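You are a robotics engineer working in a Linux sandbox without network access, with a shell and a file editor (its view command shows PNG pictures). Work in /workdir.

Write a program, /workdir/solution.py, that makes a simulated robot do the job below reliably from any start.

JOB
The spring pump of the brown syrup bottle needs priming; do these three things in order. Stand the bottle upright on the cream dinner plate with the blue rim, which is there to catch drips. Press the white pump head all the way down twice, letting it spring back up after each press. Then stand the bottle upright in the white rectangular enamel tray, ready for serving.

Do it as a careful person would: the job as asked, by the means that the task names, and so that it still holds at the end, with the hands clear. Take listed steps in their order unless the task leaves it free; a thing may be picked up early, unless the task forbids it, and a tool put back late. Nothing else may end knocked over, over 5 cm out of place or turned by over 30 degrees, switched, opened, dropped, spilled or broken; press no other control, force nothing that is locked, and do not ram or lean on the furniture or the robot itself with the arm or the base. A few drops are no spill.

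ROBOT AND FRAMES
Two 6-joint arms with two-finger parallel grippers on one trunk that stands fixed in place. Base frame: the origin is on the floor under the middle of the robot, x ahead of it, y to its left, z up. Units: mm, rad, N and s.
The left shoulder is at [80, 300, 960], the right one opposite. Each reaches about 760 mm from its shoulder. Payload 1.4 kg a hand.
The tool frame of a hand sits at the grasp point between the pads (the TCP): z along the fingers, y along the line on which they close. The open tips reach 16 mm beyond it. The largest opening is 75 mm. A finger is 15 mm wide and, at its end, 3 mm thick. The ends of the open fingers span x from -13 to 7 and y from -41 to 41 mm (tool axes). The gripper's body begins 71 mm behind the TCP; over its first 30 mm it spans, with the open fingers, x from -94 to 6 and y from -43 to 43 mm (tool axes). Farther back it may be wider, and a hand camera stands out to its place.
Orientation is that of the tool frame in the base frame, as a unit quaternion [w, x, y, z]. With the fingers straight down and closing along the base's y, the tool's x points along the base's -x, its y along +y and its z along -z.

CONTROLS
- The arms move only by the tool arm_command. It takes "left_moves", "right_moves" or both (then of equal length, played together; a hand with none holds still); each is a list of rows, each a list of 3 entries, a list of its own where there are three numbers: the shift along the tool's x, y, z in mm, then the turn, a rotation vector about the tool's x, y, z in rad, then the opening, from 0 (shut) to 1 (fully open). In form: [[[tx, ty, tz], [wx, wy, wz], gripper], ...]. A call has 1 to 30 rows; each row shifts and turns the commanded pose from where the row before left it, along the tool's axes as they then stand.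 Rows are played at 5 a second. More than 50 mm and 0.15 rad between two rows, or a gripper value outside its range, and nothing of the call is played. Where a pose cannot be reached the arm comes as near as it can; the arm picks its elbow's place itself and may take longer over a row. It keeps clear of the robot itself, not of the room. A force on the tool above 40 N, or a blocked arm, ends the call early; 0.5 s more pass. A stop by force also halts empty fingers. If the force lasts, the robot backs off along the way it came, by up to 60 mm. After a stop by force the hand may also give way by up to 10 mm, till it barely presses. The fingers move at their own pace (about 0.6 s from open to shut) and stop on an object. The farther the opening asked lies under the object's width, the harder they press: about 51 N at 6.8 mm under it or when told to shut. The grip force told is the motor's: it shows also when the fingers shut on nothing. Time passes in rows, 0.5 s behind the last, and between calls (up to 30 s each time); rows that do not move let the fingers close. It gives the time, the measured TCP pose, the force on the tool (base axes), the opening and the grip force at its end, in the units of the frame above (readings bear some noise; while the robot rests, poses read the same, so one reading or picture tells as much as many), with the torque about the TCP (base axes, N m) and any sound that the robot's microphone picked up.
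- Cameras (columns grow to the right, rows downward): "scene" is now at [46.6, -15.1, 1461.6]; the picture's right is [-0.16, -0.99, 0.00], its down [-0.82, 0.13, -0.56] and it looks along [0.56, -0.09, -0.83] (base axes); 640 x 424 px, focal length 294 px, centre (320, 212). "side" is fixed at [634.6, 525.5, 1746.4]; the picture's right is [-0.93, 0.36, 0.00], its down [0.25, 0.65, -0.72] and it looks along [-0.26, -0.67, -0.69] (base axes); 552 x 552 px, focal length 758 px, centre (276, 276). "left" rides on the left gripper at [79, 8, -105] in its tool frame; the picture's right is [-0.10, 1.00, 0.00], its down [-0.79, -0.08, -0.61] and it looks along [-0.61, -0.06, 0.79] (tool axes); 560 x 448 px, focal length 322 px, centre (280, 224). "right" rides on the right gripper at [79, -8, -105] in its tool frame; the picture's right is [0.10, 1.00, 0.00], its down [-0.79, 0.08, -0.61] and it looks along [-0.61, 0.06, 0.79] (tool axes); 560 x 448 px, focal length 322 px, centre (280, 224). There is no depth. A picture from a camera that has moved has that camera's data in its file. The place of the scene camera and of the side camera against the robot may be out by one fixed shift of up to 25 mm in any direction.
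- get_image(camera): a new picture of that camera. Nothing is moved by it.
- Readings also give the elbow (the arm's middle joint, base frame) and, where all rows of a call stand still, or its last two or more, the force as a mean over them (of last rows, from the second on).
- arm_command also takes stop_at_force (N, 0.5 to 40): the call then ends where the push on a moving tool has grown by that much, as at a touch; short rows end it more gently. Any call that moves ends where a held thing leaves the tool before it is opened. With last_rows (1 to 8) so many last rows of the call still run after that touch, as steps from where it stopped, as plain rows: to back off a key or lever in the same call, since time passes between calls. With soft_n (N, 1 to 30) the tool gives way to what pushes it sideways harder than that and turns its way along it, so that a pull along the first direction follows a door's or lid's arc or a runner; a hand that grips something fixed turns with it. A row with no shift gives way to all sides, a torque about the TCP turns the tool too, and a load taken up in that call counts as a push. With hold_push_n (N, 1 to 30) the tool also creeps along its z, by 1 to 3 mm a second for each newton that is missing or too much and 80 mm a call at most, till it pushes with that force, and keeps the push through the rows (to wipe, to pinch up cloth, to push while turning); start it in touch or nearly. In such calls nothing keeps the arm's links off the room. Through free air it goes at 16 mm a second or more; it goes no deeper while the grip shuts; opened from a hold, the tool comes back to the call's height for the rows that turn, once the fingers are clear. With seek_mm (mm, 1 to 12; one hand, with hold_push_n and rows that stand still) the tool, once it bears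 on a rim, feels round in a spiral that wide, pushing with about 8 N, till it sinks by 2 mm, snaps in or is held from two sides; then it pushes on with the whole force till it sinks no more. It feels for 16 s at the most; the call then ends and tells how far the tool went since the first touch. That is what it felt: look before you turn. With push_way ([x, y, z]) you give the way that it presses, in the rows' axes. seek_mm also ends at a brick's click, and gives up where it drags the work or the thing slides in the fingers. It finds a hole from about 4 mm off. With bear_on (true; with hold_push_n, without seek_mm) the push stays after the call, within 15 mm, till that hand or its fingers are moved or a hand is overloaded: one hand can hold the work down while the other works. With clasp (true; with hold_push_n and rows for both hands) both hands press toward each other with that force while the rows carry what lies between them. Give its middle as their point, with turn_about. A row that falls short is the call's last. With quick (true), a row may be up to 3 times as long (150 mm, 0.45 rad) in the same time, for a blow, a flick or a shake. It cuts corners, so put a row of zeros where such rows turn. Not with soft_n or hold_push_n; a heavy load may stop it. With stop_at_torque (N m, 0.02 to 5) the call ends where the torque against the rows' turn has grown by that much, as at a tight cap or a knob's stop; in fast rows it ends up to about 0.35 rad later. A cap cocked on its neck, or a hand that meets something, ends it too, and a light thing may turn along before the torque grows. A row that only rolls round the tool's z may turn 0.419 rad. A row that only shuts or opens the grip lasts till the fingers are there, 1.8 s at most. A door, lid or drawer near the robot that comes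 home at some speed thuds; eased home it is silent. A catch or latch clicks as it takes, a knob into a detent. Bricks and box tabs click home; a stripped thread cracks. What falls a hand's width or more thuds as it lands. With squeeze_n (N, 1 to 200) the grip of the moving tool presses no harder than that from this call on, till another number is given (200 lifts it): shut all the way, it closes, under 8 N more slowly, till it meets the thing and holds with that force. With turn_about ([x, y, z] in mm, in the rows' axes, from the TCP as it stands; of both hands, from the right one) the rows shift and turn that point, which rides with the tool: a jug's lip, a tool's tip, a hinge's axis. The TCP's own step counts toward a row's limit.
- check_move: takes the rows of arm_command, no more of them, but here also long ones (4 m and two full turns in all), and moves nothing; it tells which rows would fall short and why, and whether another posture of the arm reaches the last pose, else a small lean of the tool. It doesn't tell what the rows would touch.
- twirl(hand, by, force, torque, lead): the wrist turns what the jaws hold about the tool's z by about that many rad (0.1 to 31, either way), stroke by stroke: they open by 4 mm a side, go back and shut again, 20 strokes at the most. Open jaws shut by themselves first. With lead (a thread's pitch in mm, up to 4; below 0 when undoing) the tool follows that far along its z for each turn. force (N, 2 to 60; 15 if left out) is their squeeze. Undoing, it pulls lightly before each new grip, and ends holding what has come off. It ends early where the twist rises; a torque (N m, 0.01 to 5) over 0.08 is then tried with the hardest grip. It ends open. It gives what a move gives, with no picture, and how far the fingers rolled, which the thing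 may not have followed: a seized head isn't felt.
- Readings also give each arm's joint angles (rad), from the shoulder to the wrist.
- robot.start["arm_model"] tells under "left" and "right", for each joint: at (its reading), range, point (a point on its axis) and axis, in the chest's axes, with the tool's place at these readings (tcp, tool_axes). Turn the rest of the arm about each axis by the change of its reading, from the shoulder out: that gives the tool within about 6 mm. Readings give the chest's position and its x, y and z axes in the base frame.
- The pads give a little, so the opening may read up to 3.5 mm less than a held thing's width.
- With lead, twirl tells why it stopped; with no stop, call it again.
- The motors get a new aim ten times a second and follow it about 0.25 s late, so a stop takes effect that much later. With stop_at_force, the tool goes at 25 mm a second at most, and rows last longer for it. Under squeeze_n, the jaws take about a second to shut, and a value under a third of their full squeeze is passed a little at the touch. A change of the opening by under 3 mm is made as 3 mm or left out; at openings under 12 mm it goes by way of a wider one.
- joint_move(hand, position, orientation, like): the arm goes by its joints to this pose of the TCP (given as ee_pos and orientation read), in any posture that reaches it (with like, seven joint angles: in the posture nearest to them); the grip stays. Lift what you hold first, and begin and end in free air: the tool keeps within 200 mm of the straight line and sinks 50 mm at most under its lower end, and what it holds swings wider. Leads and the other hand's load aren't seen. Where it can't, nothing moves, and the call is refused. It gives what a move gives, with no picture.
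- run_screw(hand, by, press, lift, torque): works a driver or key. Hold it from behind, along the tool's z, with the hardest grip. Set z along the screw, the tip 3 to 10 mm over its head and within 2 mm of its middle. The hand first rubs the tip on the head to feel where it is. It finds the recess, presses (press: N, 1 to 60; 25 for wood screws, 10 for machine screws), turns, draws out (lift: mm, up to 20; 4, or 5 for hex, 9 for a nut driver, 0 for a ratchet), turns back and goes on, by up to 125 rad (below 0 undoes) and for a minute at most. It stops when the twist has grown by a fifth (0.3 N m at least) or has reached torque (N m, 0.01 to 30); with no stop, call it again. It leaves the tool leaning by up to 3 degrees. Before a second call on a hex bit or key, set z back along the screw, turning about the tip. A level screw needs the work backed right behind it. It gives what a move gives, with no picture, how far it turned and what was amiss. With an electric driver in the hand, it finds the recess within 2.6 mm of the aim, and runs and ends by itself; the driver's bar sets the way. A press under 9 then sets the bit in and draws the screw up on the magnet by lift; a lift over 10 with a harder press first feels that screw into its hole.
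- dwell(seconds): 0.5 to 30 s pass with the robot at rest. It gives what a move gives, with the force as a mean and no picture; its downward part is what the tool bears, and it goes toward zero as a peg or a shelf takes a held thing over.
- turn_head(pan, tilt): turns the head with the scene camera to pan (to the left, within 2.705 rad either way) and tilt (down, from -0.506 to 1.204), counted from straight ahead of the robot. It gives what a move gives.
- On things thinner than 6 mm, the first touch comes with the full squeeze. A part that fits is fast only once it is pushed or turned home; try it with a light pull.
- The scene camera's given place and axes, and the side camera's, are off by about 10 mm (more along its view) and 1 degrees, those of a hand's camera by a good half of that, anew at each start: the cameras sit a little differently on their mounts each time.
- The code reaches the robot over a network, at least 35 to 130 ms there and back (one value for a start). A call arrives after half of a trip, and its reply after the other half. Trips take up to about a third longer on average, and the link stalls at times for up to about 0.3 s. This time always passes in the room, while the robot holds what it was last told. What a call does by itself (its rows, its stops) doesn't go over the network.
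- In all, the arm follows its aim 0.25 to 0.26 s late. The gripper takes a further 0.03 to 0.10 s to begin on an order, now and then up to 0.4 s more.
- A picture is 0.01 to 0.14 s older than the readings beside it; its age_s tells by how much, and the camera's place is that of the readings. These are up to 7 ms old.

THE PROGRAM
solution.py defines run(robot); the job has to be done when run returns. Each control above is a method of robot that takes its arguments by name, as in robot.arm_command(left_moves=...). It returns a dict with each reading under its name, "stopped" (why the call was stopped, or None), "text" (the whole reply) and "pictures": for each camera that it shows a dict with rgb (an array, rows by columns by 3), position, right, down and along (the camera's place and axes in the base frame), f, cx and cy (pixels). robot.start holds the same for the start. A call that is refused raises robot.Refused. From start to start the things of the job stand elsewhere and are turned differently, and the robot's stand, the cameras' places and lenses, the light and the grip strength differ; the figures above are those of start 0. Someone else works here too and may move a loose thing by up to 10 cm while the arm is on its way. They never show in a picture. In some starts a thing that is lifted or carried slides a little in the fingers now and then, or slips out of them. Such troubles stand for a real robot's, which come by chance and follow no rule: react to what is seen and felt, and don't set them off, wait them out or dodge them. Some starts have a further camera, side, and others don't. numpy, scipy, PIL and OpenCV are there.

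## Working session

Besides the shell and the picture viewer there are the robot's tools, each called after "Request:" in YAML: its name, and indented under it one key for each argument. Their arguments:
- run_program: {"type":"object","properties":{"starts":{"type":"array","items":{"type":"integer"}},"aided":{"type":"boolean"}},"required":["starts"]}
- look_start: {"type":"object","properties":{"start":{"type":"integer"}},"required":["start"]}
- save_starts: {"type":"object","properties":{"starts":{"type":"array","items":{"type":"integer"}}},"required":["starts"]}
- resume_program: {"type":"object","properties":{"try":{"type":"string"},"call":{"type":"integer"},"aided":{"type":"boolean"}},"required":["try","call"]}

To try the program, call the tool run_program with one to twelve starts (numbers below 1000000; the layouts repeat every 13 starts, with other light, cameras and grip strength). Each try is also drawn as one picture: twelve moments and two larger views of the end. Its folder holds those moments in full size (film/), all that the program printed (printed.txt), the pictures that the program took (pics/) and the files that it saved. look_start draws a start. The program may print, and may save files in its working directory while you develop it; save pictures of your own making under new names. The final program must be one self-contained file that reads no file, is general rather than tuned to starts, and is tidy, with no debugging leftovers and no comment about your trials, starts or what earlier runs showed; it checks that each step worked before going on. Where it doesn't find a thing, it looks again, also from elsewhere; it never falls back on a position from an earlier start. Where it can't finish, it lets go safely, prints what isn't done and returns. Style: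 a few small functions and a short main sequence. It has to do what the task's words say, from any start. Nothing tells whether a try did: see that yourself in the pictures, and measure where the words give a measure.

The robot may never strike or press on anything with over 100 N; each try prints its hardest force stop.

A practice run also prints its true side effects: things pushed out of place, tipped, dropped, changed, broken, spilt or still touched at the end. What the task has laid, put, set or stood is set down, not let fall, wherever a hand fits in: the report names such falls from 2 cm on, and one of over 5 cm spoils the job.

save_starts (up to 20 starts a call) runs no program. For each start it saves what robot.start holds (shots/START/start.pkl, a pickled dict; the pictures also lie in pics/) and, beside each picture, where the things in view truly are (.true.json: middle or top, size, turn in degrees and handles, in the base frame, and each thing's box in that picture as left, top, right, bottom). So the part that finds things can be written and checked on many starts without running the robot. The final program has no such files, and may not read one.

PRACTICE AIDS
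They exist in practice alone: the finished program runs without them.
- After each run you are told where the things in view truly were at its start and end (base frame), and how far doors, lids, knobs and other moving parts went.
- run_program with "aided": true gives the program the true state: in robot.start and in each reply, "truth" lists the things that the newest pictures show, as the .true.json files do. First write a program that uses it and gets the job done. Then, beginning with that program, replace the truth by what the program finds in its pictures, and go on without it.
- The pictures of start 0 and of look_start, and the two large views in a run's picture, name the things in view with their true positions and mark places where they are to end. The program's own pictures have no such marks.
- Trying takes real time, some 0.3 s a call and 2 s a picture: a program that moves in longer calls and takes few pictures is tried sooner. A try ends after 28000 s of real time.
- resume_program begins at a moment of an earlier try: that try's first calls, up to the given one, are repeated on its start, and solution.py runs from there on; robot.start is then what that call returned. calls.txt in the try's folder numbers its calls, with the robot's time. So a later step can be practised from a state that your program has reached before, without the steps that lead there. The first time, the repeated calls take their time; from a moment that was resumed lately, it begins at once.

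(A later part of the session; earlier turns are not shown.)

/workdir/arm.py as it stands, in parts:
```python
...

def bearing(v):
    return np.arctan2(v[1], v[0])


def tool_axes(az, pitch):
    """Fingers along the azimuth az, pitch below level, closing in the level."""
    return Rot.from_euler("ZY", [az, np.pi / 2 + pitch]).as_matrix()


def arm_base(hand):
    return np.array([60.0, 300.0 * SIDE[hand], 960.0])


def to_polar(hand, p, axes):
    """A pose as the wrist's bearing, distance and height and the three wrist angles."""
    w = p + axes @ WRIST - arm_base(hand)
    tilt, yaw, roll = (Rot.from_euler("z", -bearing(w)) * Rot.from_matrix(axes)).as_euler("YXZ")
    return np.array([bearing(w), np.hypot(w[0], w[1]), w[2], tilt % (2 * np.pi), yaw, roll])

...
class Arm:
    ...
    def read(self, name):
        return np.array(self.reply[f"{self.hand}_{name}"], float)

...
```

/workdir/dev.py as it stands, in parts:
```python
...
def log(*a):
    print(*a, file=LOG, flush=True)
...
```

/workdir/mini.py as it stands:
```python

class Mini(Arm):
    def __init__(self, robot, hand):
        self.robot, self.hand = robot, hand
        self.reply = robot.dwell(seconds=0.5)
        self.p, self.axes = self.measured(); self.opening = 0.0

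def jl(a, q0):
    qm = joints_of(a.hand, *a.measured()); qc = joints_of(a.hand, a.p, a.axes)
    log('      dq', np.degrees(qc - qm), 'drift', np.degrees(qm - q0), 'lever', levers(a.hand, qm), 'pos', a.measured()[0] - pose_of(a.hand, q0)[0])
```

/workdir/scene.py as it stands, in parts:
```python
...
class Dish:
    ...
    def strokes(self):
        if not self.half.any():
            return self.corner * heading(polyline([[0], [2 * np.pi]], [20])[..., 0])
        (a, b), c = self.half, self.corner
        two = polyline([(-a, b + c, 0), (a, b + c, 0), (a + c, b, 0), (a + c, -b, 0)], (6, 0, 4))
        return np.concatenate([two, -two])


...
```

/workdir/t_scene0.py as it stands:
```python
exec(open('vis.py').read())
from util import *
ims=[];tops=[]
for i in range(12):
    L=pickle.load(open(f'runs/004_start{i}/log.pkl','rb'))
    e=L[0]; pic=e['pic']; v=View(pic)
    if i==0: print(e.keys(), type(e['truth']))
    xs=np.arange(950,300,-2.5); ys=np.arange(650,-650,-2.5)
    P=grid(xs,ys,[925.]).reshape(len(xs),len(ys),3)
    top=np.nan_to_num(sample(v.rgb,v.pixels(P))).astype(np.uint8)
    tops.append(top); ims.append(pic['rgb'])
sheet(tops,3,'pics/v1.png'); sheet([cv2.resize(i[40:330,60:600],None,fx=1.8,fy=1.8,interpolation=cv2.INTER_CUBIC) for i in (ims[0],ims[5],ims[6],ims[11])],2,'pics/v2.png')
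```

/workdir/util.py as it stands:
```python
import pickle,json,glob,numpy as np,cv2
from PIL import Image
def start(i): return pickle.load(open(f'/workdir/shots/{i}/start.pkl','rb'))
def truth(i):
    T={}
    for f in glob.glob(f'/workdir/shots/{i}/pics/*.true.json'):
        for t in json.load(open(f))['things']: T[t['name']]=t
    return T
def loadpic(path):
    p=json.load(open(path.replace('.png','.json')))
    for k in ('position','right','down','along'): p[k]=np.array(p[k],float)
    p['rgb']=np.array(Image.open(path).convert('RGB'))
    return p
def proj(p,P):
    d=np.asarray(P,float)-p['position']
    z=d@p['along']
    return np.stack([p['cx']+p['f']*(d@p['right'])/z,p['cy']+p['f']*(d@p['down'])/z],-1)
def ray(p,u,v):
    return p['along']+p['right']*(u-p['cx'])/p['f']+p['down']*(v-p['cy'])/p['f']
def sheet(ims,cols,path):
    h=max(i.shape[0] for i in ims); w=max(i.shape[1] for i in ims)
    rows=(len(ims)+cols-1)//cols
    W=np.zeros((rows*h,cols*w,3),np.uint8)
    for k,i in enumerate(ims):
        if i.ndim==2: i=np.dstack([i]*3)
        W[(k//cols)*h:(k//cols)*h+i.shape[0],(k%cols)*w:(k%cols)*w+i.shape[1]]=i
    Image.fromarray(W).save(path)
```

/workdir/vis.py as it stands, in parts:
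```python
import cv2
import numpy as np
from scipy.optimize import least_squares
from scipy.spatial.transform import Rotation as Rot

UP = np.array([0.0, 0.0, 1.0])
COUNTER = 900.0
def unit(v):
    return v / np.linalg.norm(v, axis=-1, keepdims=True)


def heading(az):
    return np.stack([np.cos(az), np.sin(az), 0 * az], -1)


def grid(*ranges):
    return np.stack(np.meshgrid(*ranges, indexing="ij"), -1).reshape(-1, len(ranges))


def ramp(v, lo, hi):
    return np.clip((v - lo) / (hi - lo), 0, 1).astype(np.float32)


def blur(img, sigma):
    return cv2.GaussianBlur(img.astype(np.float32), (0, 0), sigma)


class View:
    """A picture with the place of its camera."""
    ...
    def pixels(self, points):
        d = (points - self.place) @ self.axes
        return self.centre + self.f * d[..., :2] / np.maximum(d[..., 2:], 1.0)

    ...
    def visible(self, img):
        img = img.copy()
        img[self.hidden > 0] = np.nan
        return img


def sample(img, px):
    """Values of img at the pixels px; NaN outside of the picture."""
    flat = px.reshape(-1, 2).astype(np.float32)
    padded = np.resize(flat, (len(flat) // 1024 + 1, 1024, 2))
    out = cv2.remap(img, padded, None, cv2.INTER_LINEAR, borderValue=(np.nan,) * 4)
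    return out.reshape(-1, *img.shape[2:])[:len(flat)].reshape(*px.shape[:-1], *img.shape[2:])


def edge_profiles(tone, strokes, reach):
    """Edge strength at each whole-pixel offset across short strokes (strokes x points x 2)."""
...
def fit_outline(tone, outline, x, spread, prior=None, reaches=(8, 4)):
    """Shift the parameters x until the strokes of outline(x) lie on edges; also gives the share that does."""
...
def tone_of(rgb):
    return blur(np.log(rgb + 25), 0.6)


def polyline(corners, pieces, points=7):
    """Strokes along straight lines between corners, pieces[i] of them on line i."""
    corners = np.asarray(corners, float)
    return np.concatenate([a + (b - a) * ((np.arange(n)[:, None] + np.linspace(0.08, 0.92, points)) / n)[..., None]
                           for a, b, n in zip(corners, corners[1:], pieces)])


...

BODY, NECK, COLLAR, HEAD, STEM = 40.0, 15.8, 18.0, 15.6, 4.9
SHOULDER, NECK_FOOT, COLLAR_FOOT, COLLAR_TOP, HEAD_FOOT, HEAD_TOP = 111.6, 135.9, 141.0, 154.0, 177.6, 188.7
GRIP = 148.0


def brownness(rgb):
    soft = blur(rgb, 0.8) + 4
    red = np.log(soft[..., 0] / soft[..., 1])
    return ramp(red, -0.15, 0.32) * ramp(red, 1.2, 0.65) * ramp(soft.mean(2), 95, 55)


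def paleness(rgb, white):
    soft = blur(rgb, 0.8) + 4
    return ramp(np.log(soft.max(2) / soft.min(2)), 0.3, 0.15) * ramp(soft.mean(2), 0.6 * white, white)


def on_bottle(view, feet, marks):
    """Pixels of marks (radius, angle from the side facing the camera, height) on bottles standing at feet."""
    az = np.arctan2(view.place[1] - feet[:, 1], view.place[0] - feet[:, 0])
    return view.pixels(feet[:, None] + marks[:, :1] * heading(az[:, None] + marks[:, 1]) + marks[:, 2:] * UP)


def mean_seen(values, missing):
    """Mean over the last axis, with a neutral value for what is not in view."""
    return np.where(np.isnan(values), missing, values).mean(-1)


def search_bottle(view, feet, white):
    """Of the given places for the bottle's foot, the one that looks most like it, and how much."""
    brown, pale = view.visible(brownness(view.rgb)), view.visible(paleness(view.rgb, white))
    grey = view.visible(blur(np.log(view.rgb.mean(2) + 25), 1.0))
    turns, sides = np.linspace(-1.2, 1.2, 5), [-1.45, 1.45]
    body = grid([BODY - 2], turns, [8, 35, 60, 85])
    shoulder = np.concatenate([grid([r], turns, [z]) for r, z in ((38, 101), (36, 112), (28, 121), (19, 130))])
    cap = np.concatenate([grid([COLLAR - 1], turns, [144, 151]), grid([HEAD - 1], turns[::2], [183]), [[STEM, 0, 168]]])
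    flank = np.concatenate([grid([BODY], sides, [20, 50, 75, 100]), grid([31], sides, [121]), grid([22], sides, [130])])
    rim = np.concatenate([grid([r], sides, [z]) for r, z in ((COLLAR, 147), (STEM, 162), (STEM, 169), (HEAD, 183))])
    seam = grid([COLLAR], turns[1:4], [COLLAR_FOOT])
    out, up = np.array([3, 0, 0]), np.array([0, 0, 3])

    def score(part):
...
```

View /workdir/pics/v1.png

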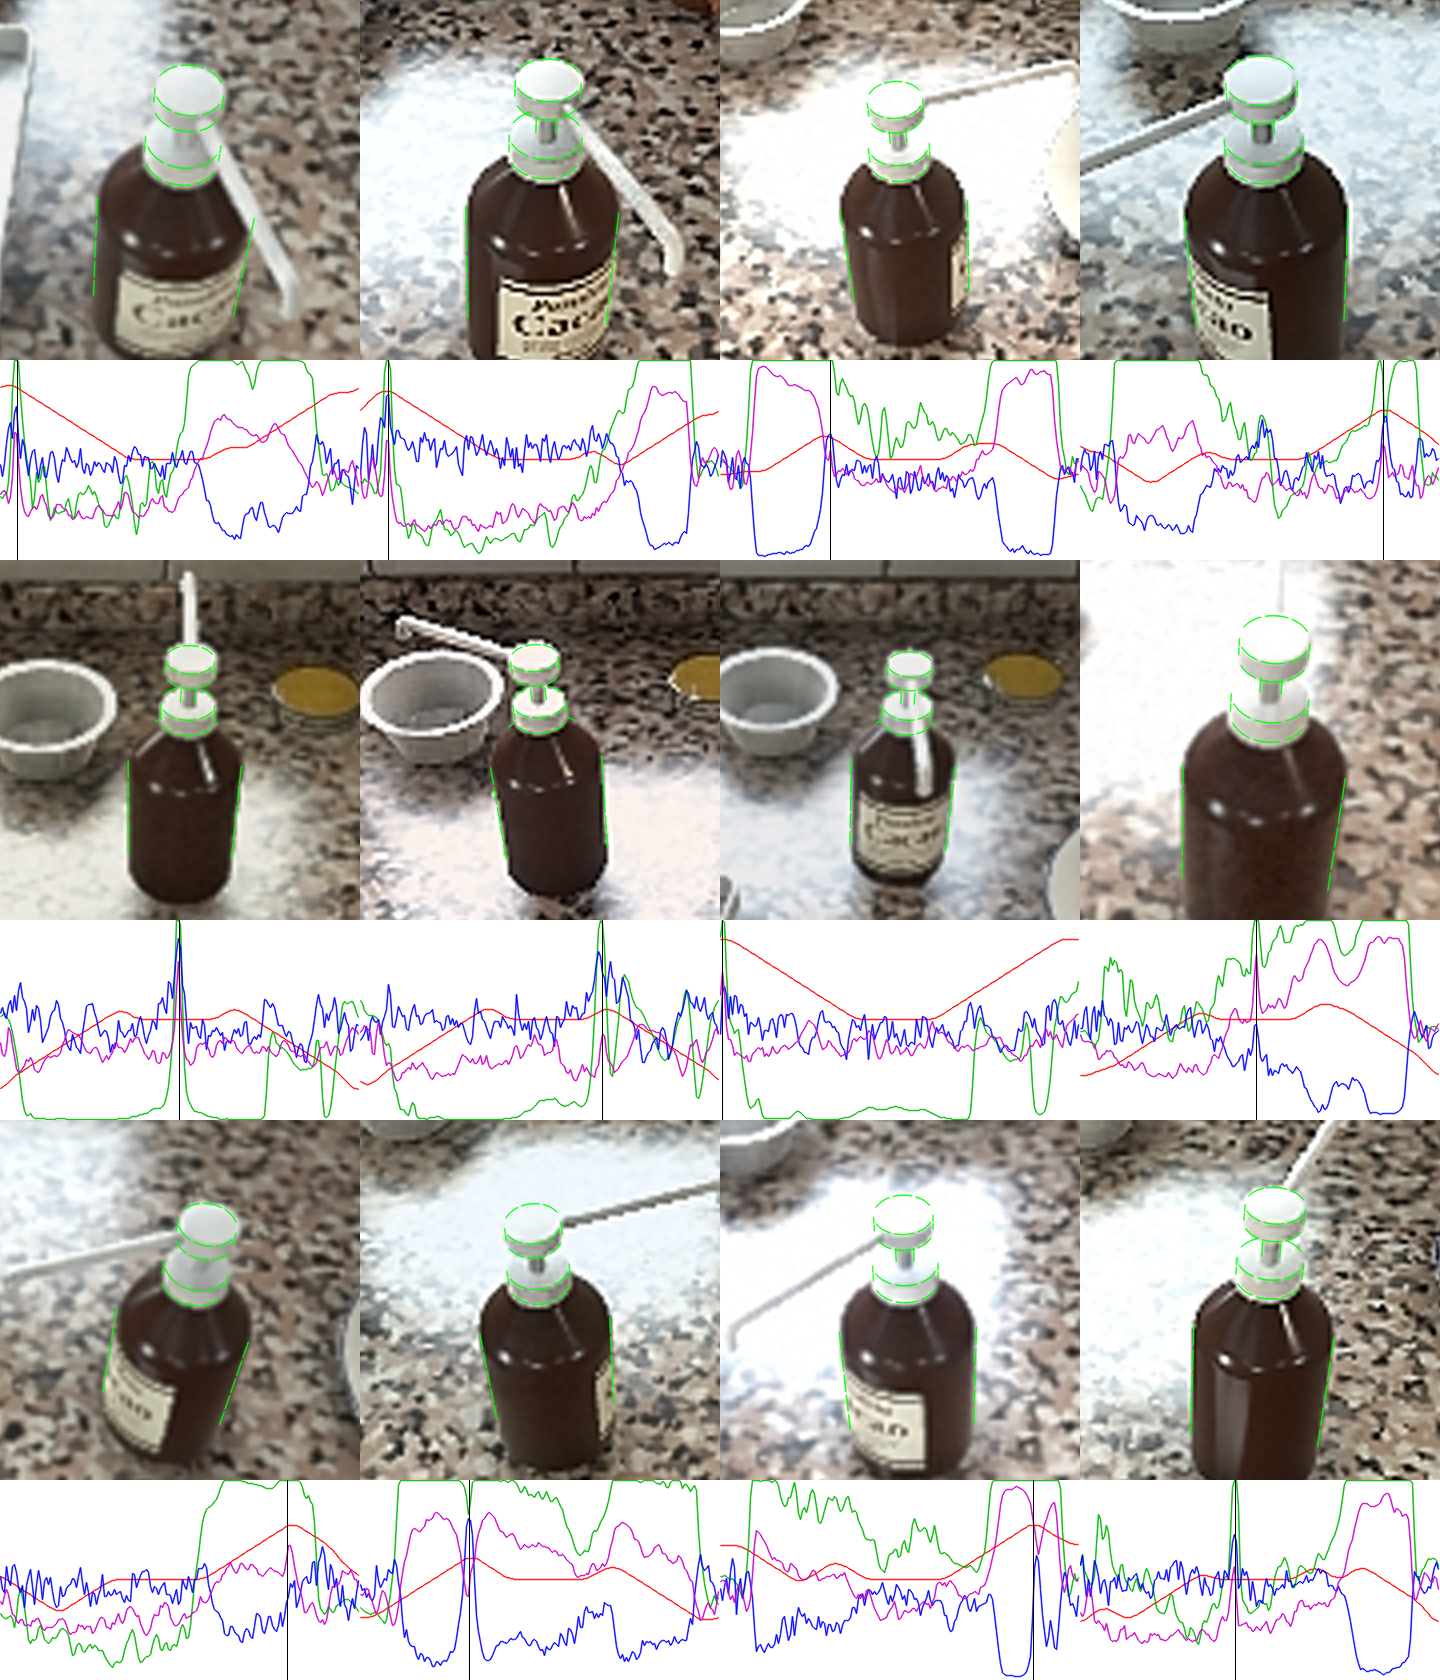

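```bash
cd /workdir; ls runs/*/pics/*scene.png | grep -v "000_" | grep -v 004_; python3 - <<'E'
from util import *
fs=[f for f in sorted(glob.glob('runs/005_start2/pics/*scene.png')+glob.glob('runs/010_start2/pics/*scene.png')) if '000_' not in f]
sheet([cv2.resize(loadpic(f)['rgb'][60:330,260:640],None,fx=2,fy=2,interpolation=cv2.INTER_CUBIC) for f in fs[:4]],2,'pics/v1.png')
E
```

```text
runs/002_start0/pics/010_scene.png
runs/002_start0/pics/015_scene.png
runs/002_start0/pics/019_scene.png
runs/002_start0/pics/023_scene.png
runs/002_start0/pics/027_scene.png
runs/003_start0/pics/002_scene.png
runs/003_start0/pics/006_scene.png
runs/003_start0/pics/008_scene.png
runs/003_start0/pics/010_scene.png
runs/003_start0/pics/014_scene.png
runs/005_start2/pics/031_scene.png
runs/005_start2/pics/045_scene.png
```

View /workdir/pics/v1.png

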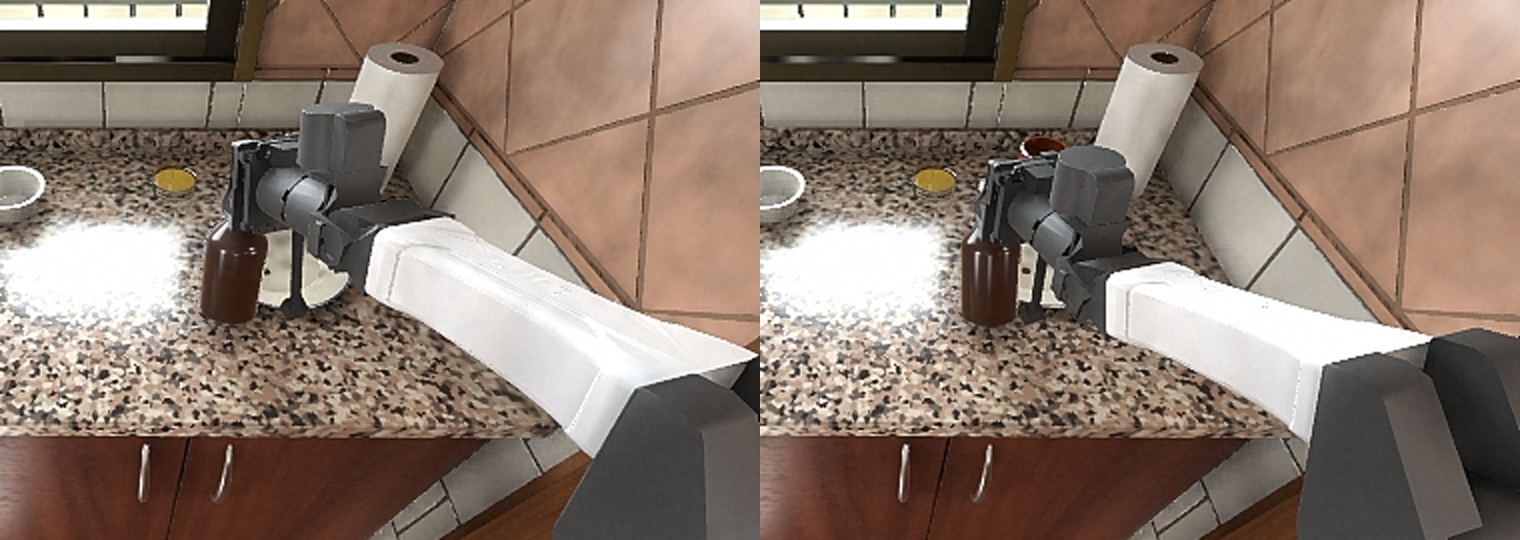

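```bash
cd /workdir; mkdir -p old; cp vis.py scene.py arm.py jk.py dev.py old/; mv exp*.py mini.py base.py fitfing.py fitprof.py t_scene0.py t_bottle.py jk.py spout.py old/ 2>/dev/null
python3 - <<'E'
s=open('vis.py').read()
s=s.replace('''def grid(*ranges):''','''def bearing(v):
    return np.arctan2(v[..., 1], v[..., 0])


def wrap(angle):
    return (angle + np.pi) % (2 * np.pi) - np.pi


def rotation(order, *angles):
    angles = np.stack(np.broadcast_arrays(*angles), -1)
    return Rot.from_euler(order, angles.reshape(-1, len(order))).as_matrix().reshape(*angles.shape[:-1], 3, 3)


def leaning(lean):
    return Rot.from_rotvec([lean[0], lean[1], 0]).as_matrix()


def grid(*ranges):''')
a=s.index('BODY, NECK, COLLAR'); 
s=s[:a]+'''BODY, NECK, COLLAR, HEAD, STEM = 40.0, 15.8, 18.0, 15.6, 4.9
SHOULDER, NECK_FOOT, COLLAR_FOOT, COLLAR_TOP, HEAD_FOOT, HEAD_TOP = 111.6, 135.9, 141.0, 154.0, 177.6, 188.7
SPOUT_HEIGHT, SPOUT_RADIUS, NOZZLE, LABEL_SPAN, STROKE = 184.0, 4.5, 105.0, 1.1, 16.0
GRIP = 147.0


def brownness(rgb):
    soft = blur(rgb, 0.8) + 4
    red = np.log(soft[..., 0] / soft[..., 1])
    return ramp(red, -0.15, 0.32) * ramp(red, 1.2, 0.65) * ramp(soft.mean(2), 95, 55)


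def paleness(rgb, white):
    soft = blur(rgb, 0.8) + 4
    return ramp(np.log(soft.max(2) / soft.min(2)), 0.3, 0.15) * ramp(soft.mean(2), 0.6 * white, white)


def on_bottle(view, feet, marks):
    """Pixels of marks (radius, angle from the side facing the camera, height) on bottles standing at feet."""
    az = bearing(view.place - feet)
    return view.pixels(feet[:, None] + marks[:, :1] * heading(az[:, None] + marks[:, 1]) + marks[:, 2:] * UP)


def mean_seen(values, missing):
    """Mean over the last axis, with a neutral value for what is not in view."""
    return np.where(np.isnan(values), missing, values).mean(-1)


def search_bottle(view, feet, white=None):
    """Of the given places for the bottle's foot, the one that looks most like it, and how much.

    white is the brightness of the pump in this camera; without it the glass alone counts."""
    brown, pale = view.visible(brownness(view.rgb)), view.visible(paleness(view.rgb, white or 255))
    grey = view.visible(blur(np.log(view.rgb.mean(2) + 25), 1.0))
    turns, sides = np.linspace(-1.2, 1.2, 5), [-1.45, 1.45]
    body, base = grid([BODY - 2], turns, [8, 35, 60, 85]), grid([BODY], turns, [1])
    shoulder = np.concatenate([grid([r], turns, [z]) for r, z in ((38, 101), (36, 112), (28, 121), (19, 130))])
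    cap = np.concatenate([grid([COLLAR - 1], turns, [144, 151]), grid([HEAD - 1], turns[::2], [183]), [[STEM, 0, 168]]])
    flank = np.concatenate([grid([BODY], sides, [20, 50, 75, 100]), grid([31], sides, [121]), grid([22], sides, [130])])
    rim = np.concatenate([grid([r], sides, [z]) for r, z in ((COLLAR, 147), (STEM, 162), (STEM, 169), (HEAD, 183))])
    seam = grid([COLLAR], turns[1:4], [COLLAR_FOOT])
    out, up = np.array([3, 0, 0]), np.array([0, 0, 3])

    def score(part):
        def at(img, marks):
            return sample(img, on_bottle(view, part, marks))
        glass = (0.6 * mean_seen(at(brown, body), 0.5) + mean_seen(at(brown, shoulder), 0.3)
                 - mean_seen(at(brown, flank + 2 * out), 0.4)
                 + 0.7 * mean_seen(ramp(abs(at(grey, flank + out) - at(grey, flank - out)), 0, 0.5), 0.3)
                 + 0.5 * mean_seen(ramp(at(grey, base + out - up) - at(grey, base - out + up), 0, 0.8), 0.4))
        if white is None:
            return glass
        return (glass + mean_seen(at(pale - brown, cap), 0)
                + 0.7 * mean_seen(ramp(abs(at(grey, rim + out) - at(grey, rim - out)), 0, 0.3), 0)
                + 0.4 * mean_seen(ramp(at(grey, seam + up) - at(grey, seam - up), 0, 0.6), 0))

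    scores = np.concatenate([score(part) for part in np.array_split(feet, len(feet) // 8000 + 1)])
    return feet[scores.argmax()], scores.max()


def bottle_strokes(eye, sunk):
    """The bottle's edges in its own frame as they lie for eye, with the pump head sunk by so much."""
    far, az = np.hypot(eye[0], eye[1]), bearing(eye)
    low, top = HEAD_FOOT - sunk, HEAD_TOP - sunk

    def flanks(start, end, pieces):
        r, z = np.moveaxis(polyline([start, end], [pieces]), -1, 0)
        turn = np.arccos(np.clip((r + (start[0] - end[0]) / (end[1] - start[1]) * (z - eye[2])) / far, -0.9, 0.9))
        return [r[..., None] * heading(az + side * turn) + z[..., None] * UP for side in (-1, 1)]

    def arc(r, z, middle):
        return [r * heading(az + polyline([[middle - 1.2], [middle + 1.2]], [3])[..., 0]) + z * UP]

    return np.concatenate(
        flanks((BODY, 10), (BODY, 106), 5) + flanks((35, 116.6), (17, 134.7), 2)
        + flanks((COLLAR, COLLAR_FOOT), (COLLAR, COLLAR_TOP), 2) + flanks((STEM, COLLAR_TOP), (STEM, low), 2)
        + flanks((HEAD, low), (HEAD, top), 2) + arc(BODY, 1, 0) + arc(COLLAR, COLLAR_FOOT, 0)
        + [stroke for r, z in ((COLLAR, COLLAR_TOP), (HEAD, low), (HEAD, top)) for middle in (0, np.pi)
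           for stroke in arc(r, z, middle)])


def in_sight(strokes, eye, sunk):
    """Which of the bottle's strokes the bottle itself does not hide from eye."""
    heights = np.repeat([SHOULDER, NECK_FOOT, COLLAR_FOOT, COLLAR_TOP, HEAD_FOOT - sunk, HEAD_TOP - sunk], 2)
    radii = [BODY, BODY, NECK, NECK, NECK, COLLAR, COLLAR, STEM, STEM, HEAD, HEAD, 0]
    rays = strokes[:, 1::2, None] + unit(eye - strokes[:, 1::2, None]) * np.arange(2, 90, 2)[:, None]
    return (np.hypot(rays[..., 0], rays[..., 1]) > np.interp(rays[..., 2], heights, radii) - 0.7).all((1, 2))


Fit = namedtuple("Fit", "collar lean sunk support")


def fit_bottle(view, collars, slack, sunk=None):
    """From guesses of the collar's place, the best fit; the lean is free by slack, the head if sunk is given."""
    def posed(x):
        turn = leaning(x[3:5])
        foot = x[:3] - GRIP * turn[:, 2]
        return foot, turn, turn.T @ (view.place - foot)

    def fit(x):
        eye = posed(x)[2]
        shown = in_sight(bottle_strokes(eye, x[5]), eye, x[5])

        def outline(x):
            foot, turn, eye = posed(x)
            return view.pixels(foot + bottle_strokes(eye, x[5])[shown] @ turn.T)
        x, support = fit_outline(tone, outline, x, [5, 5, 4, 0.04, 0.04, 1e-3 if sunk is None else 3],
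                                 lambda xs: 0.2 * ((xs[:, 3:5] / slack) ** 2).sum(1), (12, 7, 4))
        return Fit(x[:3], x[3:5], x[5], support)

    tone = view.visible(tone_of(view.rgb))
    return max((fit(np.array([*collar, 0, 0, sunk or 0])) for collar in collars), key=lambda found: found.support)


def find_spout(view, foot):
    """The spout's azimuth, from the pale bar itself and from the label, which is on the same side."""
    azimuths, turns = np.radians(np.arange(-180, 180, 2)), np.linspace(-1.25, 1.25, 21)
    marks = on_bottle(view, foot[None], grid([BODY - 1], turns, np.arange(30, 86, 5)))
    label = ramp(mean_seen(sample(1 - brownness(view.rgb), marks).reshape(len(turns), -1), 0.45), 0.2, 0.7) - 0.5
    off_label = abs(wrap(bearing(view.place - foot) + turns - azimuths[:, None]))
    agreement = (ramp(off_label, LABEL_SPAN + 0.15, LABEL_SPAN - 0.15) * label).mean(1)
    head = foot + SPOUT_HEIGHT * UP
    bars = view.pixels(head + heading(azimuths)[:, None] * np.linspace(24, 100, 24)[:, None])
    reach = int(view.f * SPOUT_RADIUS / np.linalg.norm(head - view.place) + 1.5)
    strength = np.nan_to_num(edge_profiles(tone_of(view.rgb), bars.reshape(-1, 12, 2), reach)[0])
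    edges = (strength / (strength + 0.15)).reshape(len(azimuths), 2, -1).mean(1)
    pale = mean_seen(sample(paleness(view.rgb, 150), bars), 0)
    score = 3 * agreement + pale + edges[:, :reach].max(1) + edges[:, reach + 1:].max(1)
    log_curve(score)  # DEV
    return azimuths[score.argmax()]
'''
s=s.replace("import cv2\nimport numpy as np\nfrom scipy.optimize import least_squares\n","from collections import namedtuple\n\nimport cv2\nimport numpy as np\n")
open('vis.py','w').write(s)
E
cat > t_sp2.py <<'E'
exec(open('vis.py').read()); exec(open('scene.py').read())
from util import *
import time
np.set_printoptions(precision=1,suppress=True,linewidth=200)
ims=[]; C=[]
def log_curve(s): C.append(s)
for i in range(32):
    pic=pickle.load(open(f'runs/004_start{i}/log.pkl','rb'))[0]['pic'] if i<12 else start(i-12)['pictures']['scene']; v=View(pic); T=truth(i if i<12 else i-12)['cocoa syrup bottle']
    ft,sc=search_bottle(v,grid(np.arange(320,780,5.),np.arange(-600,600,4.),[COUNTER]),200)
    f1,s1=search_bottle(v,ft+grid(np.arange(-100,100,2.5),np.arange(-100,100,2.5),[0.]))
    f=fit_bottle(v,[ft+GRIP*UP],0.02)
    foot=f.collar-GRIP*leaning(f.lean)[:,2]
    k=(COUNTER-v.place[2])/(foot[2]-v.place[2]); f2=v.place+(foot-v.place)*k
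    az=find_spout(v,foot); s=C[-1]; azs=np.radians(np.arange(-180,180,2))
    print(i,f2[:2]-T['centre'][:2],'search',(ft-f2)[:2],'%.2f'%sc,'glass',(f1-f2)[:2],'%.2f'%s1,'dz %.0f'%(foot[2]-900),'sup %.2f'%f.support,'spout err %.0f'%np.degrees(wrap(az-np.radians(T['yaw']-90))),'%.2f next %.2f'%(s.max(),s[abs(wrap(azs-az))>0.3].max()))
E
python3 t_sp2.py
```

```text
0 [-17.    8.5] search [-4.   4.5] 2.63 glass [-4.   4.5] 1.32 dz -14 sup 0.64 spout err -1 3.66 next 2.39
1 [ 6.3 17. ] search [-0.3 -2. ] 2.87 glass [-2.8 -4.5] 1.57 dz -1 sup 0.65 spout err 0 3.68 next 2.36
2 [-10.    1.2] search [-1.  -0.2] 3.20 glass [ 1.5 -0.2] 1.77 dz 7 sup 0.63 spout err 0 2.61 next 1.82
3 [-21.8 -10. ] search [ 1.8 -2. ] 2.93 glass [11.8 -2. ] 1.68 dz 4 sup 0.69 spout err 3 3.16 next 2.20
4 [  4.  -17.1] search [3.  1.1] 3.43 glass [-2.  -1.4] 2.17 dz 11 sup 0.84 spout err 1 2.79 next 1.38
5 [-9.3  1.5] search [1.3 1.5] 3.73 glass [ 1.3 -1. ] 2.21 dz 5 sup 0.83 spout err 0 2.91 next 1.21
6 [ 2.3 15.9] search [0.7 0.1] 2.82 glass [0.7 0.1] 1.30 dz -10 sup 0.79 spout err -2 3.82 next 2.92
7 [ 8.5 17. ] search [-1.5  0. ] 3.22 glass [ 1. -5.] 1.84 dz -2 sup 0.60 spout err -2 1.93 next 1.47
8 [  9.6 -22.9] search [-2.6 -1.1] 2.72 glass [-0.1 -1.1] 1.44 dz -11 sup 0.71 spout err -1 2.80 next 2.36
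9 [-29.8  -5.6] search [2.8 2.6] 2.86 glass [2.8 2.6] 1.78 dz -4 sup 0.61 spout err -1 2.99 next 1.74
10 [-3.2 14.3] search [-0.8 -0.3] 2.95 glass [-0.8  2.2] 1.42 dz 7 sup 0.56 spout err 3 3.09 next 2.44
11 [ 35.9 -10.2] search [-1.9 -0.8] 3.46 glass [-1.9 -0.8] 1.93 dz 9 sup 0.66 spout err 1 2.57 next 1.76
12 [-19.4   8.2] search [-1.6 -3.2] 2.60 glass [-6.6  6.8] 1.30 dz -18 sup 0.55 spout err -1 3.73 next 2.49
13 [ 5.2 17.1] search [0.8 1.9] 2.84 glass [-1.7 -3.1] 1.51 dz 3 sup 0.66 spout err -2 3.69 next 2.37
14 [-5.5  1. ] search [-0.5  0. ] 3.34 glass [2. 0.] 1.89 dz 5 sup 0.71 spout err 0 2.77 next 1.61
15 [-19.7 -13.2] search [14.7 -2.8] 2.87 glass [ 9.7 -2.8] 1.68 dz 6 sup 0.70 spout err -1 3.19 next 2.33
16 [  7.6 -17.2] search [-0.6 -2.8] 3.39 glass [-3.1 -2.8] 2.20 dz 5 sup 0.85 spout err -1 2.81 next 1.24
17 [-7.8  0. ] search [ 4.8 -1. ] 3.45 glass [ 2.3 -1. ] 2.25 dz 2 sup 0.83 spout err 0 2.95 next 1.90
18 [ 7.2 15.6] search [0.8 0.4] 2.75 glass [0.8 0.4] 1.44 dz -12 sup 0.82 spout err -2 3.82 next 2.88
19 [11.7 15.8] search [ 0.3 -2.8] 3.33 glass [ 0.3 -2.8] 1.86 dz 4 sup 0.59 spout err -2 2.19 next 1.49
20 [ 10.5 -23.2] search [-3.5 -0.8] 2.67 glass [-1.  -3.3] 1.44 dz -14 sup 0.71 spout err -1 2.79 next 2.39
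21 [-30.3  -1.9] search [ 8.3 -1.1] 2.87 glass [ 3.3 -1.1] 1.80 dz -11 sup 0.63 spout err 1 2.91 next 1.86
22 [-2.3 13.8] search [-1.7  0.2] 2.88 glass [0.8 0.2] 1.44 dz 10 sup 0.57 spout err 3 2.75 next 2.47
23 [34.1 -7.9] search [-0.1 -3.1] 3.20 glass [-2.6 -3.1] 1.87 dz 8 sup 0.71 spout err 1 2.62 next 1.72
24 [-3.3 10.6] search [-3.7  0.4] 3.46 glass [-1.2  0.4] 2.03 dz -7 sup 0.79 spout err 4 3.07 next 1.35
25 [9.8 6.3] search [-0.8 -1.3] 2.88 glass [-0.8  1.2] 1.42 dz -14 sup 0.59 spout err 1 3.78 next 2.65
26 [-37.3  -6.8] search [ 3.3 -2.2] 2.58 glass [ 0.8 -2.2] 1.60 dz -17 sup 0.70 spout err 0 3.64 next 2.20
27 [ 5.4 20.6] search [3.6 0.4] 3.11 glass [ 3.6 -2.1] 2.03 dz -3 sup 0.75 spout err 2 2.73 next 1.41
28 [-15. -20.] search [ 0. -0.] 2.89 glass [ 2.5 -0. ] 1.66 dz -0 sup 0.68 spout err 3 3.20 next 2.37
29 [-23.1   8. ] search [ 0.1 -0. ] 3.50 glass [ 0.1 -2.5] 2.13 dz -0 sup 0.82 spout err -1 2.77 next 1.53
30 [-12.7 -21.2] search [-0.3  0.2] 3.54 glass [2.2 0.2] 2.06 dz -1 sup 0.82 spout err 4 2.95 next 1.73
31 [ 1.9 -0.4] search [1.1 0.4] 2.80 glass [-1.4  0.4] 1.32 dz -9 sup 0.77 spout err -2 3.89 next 3.10
```

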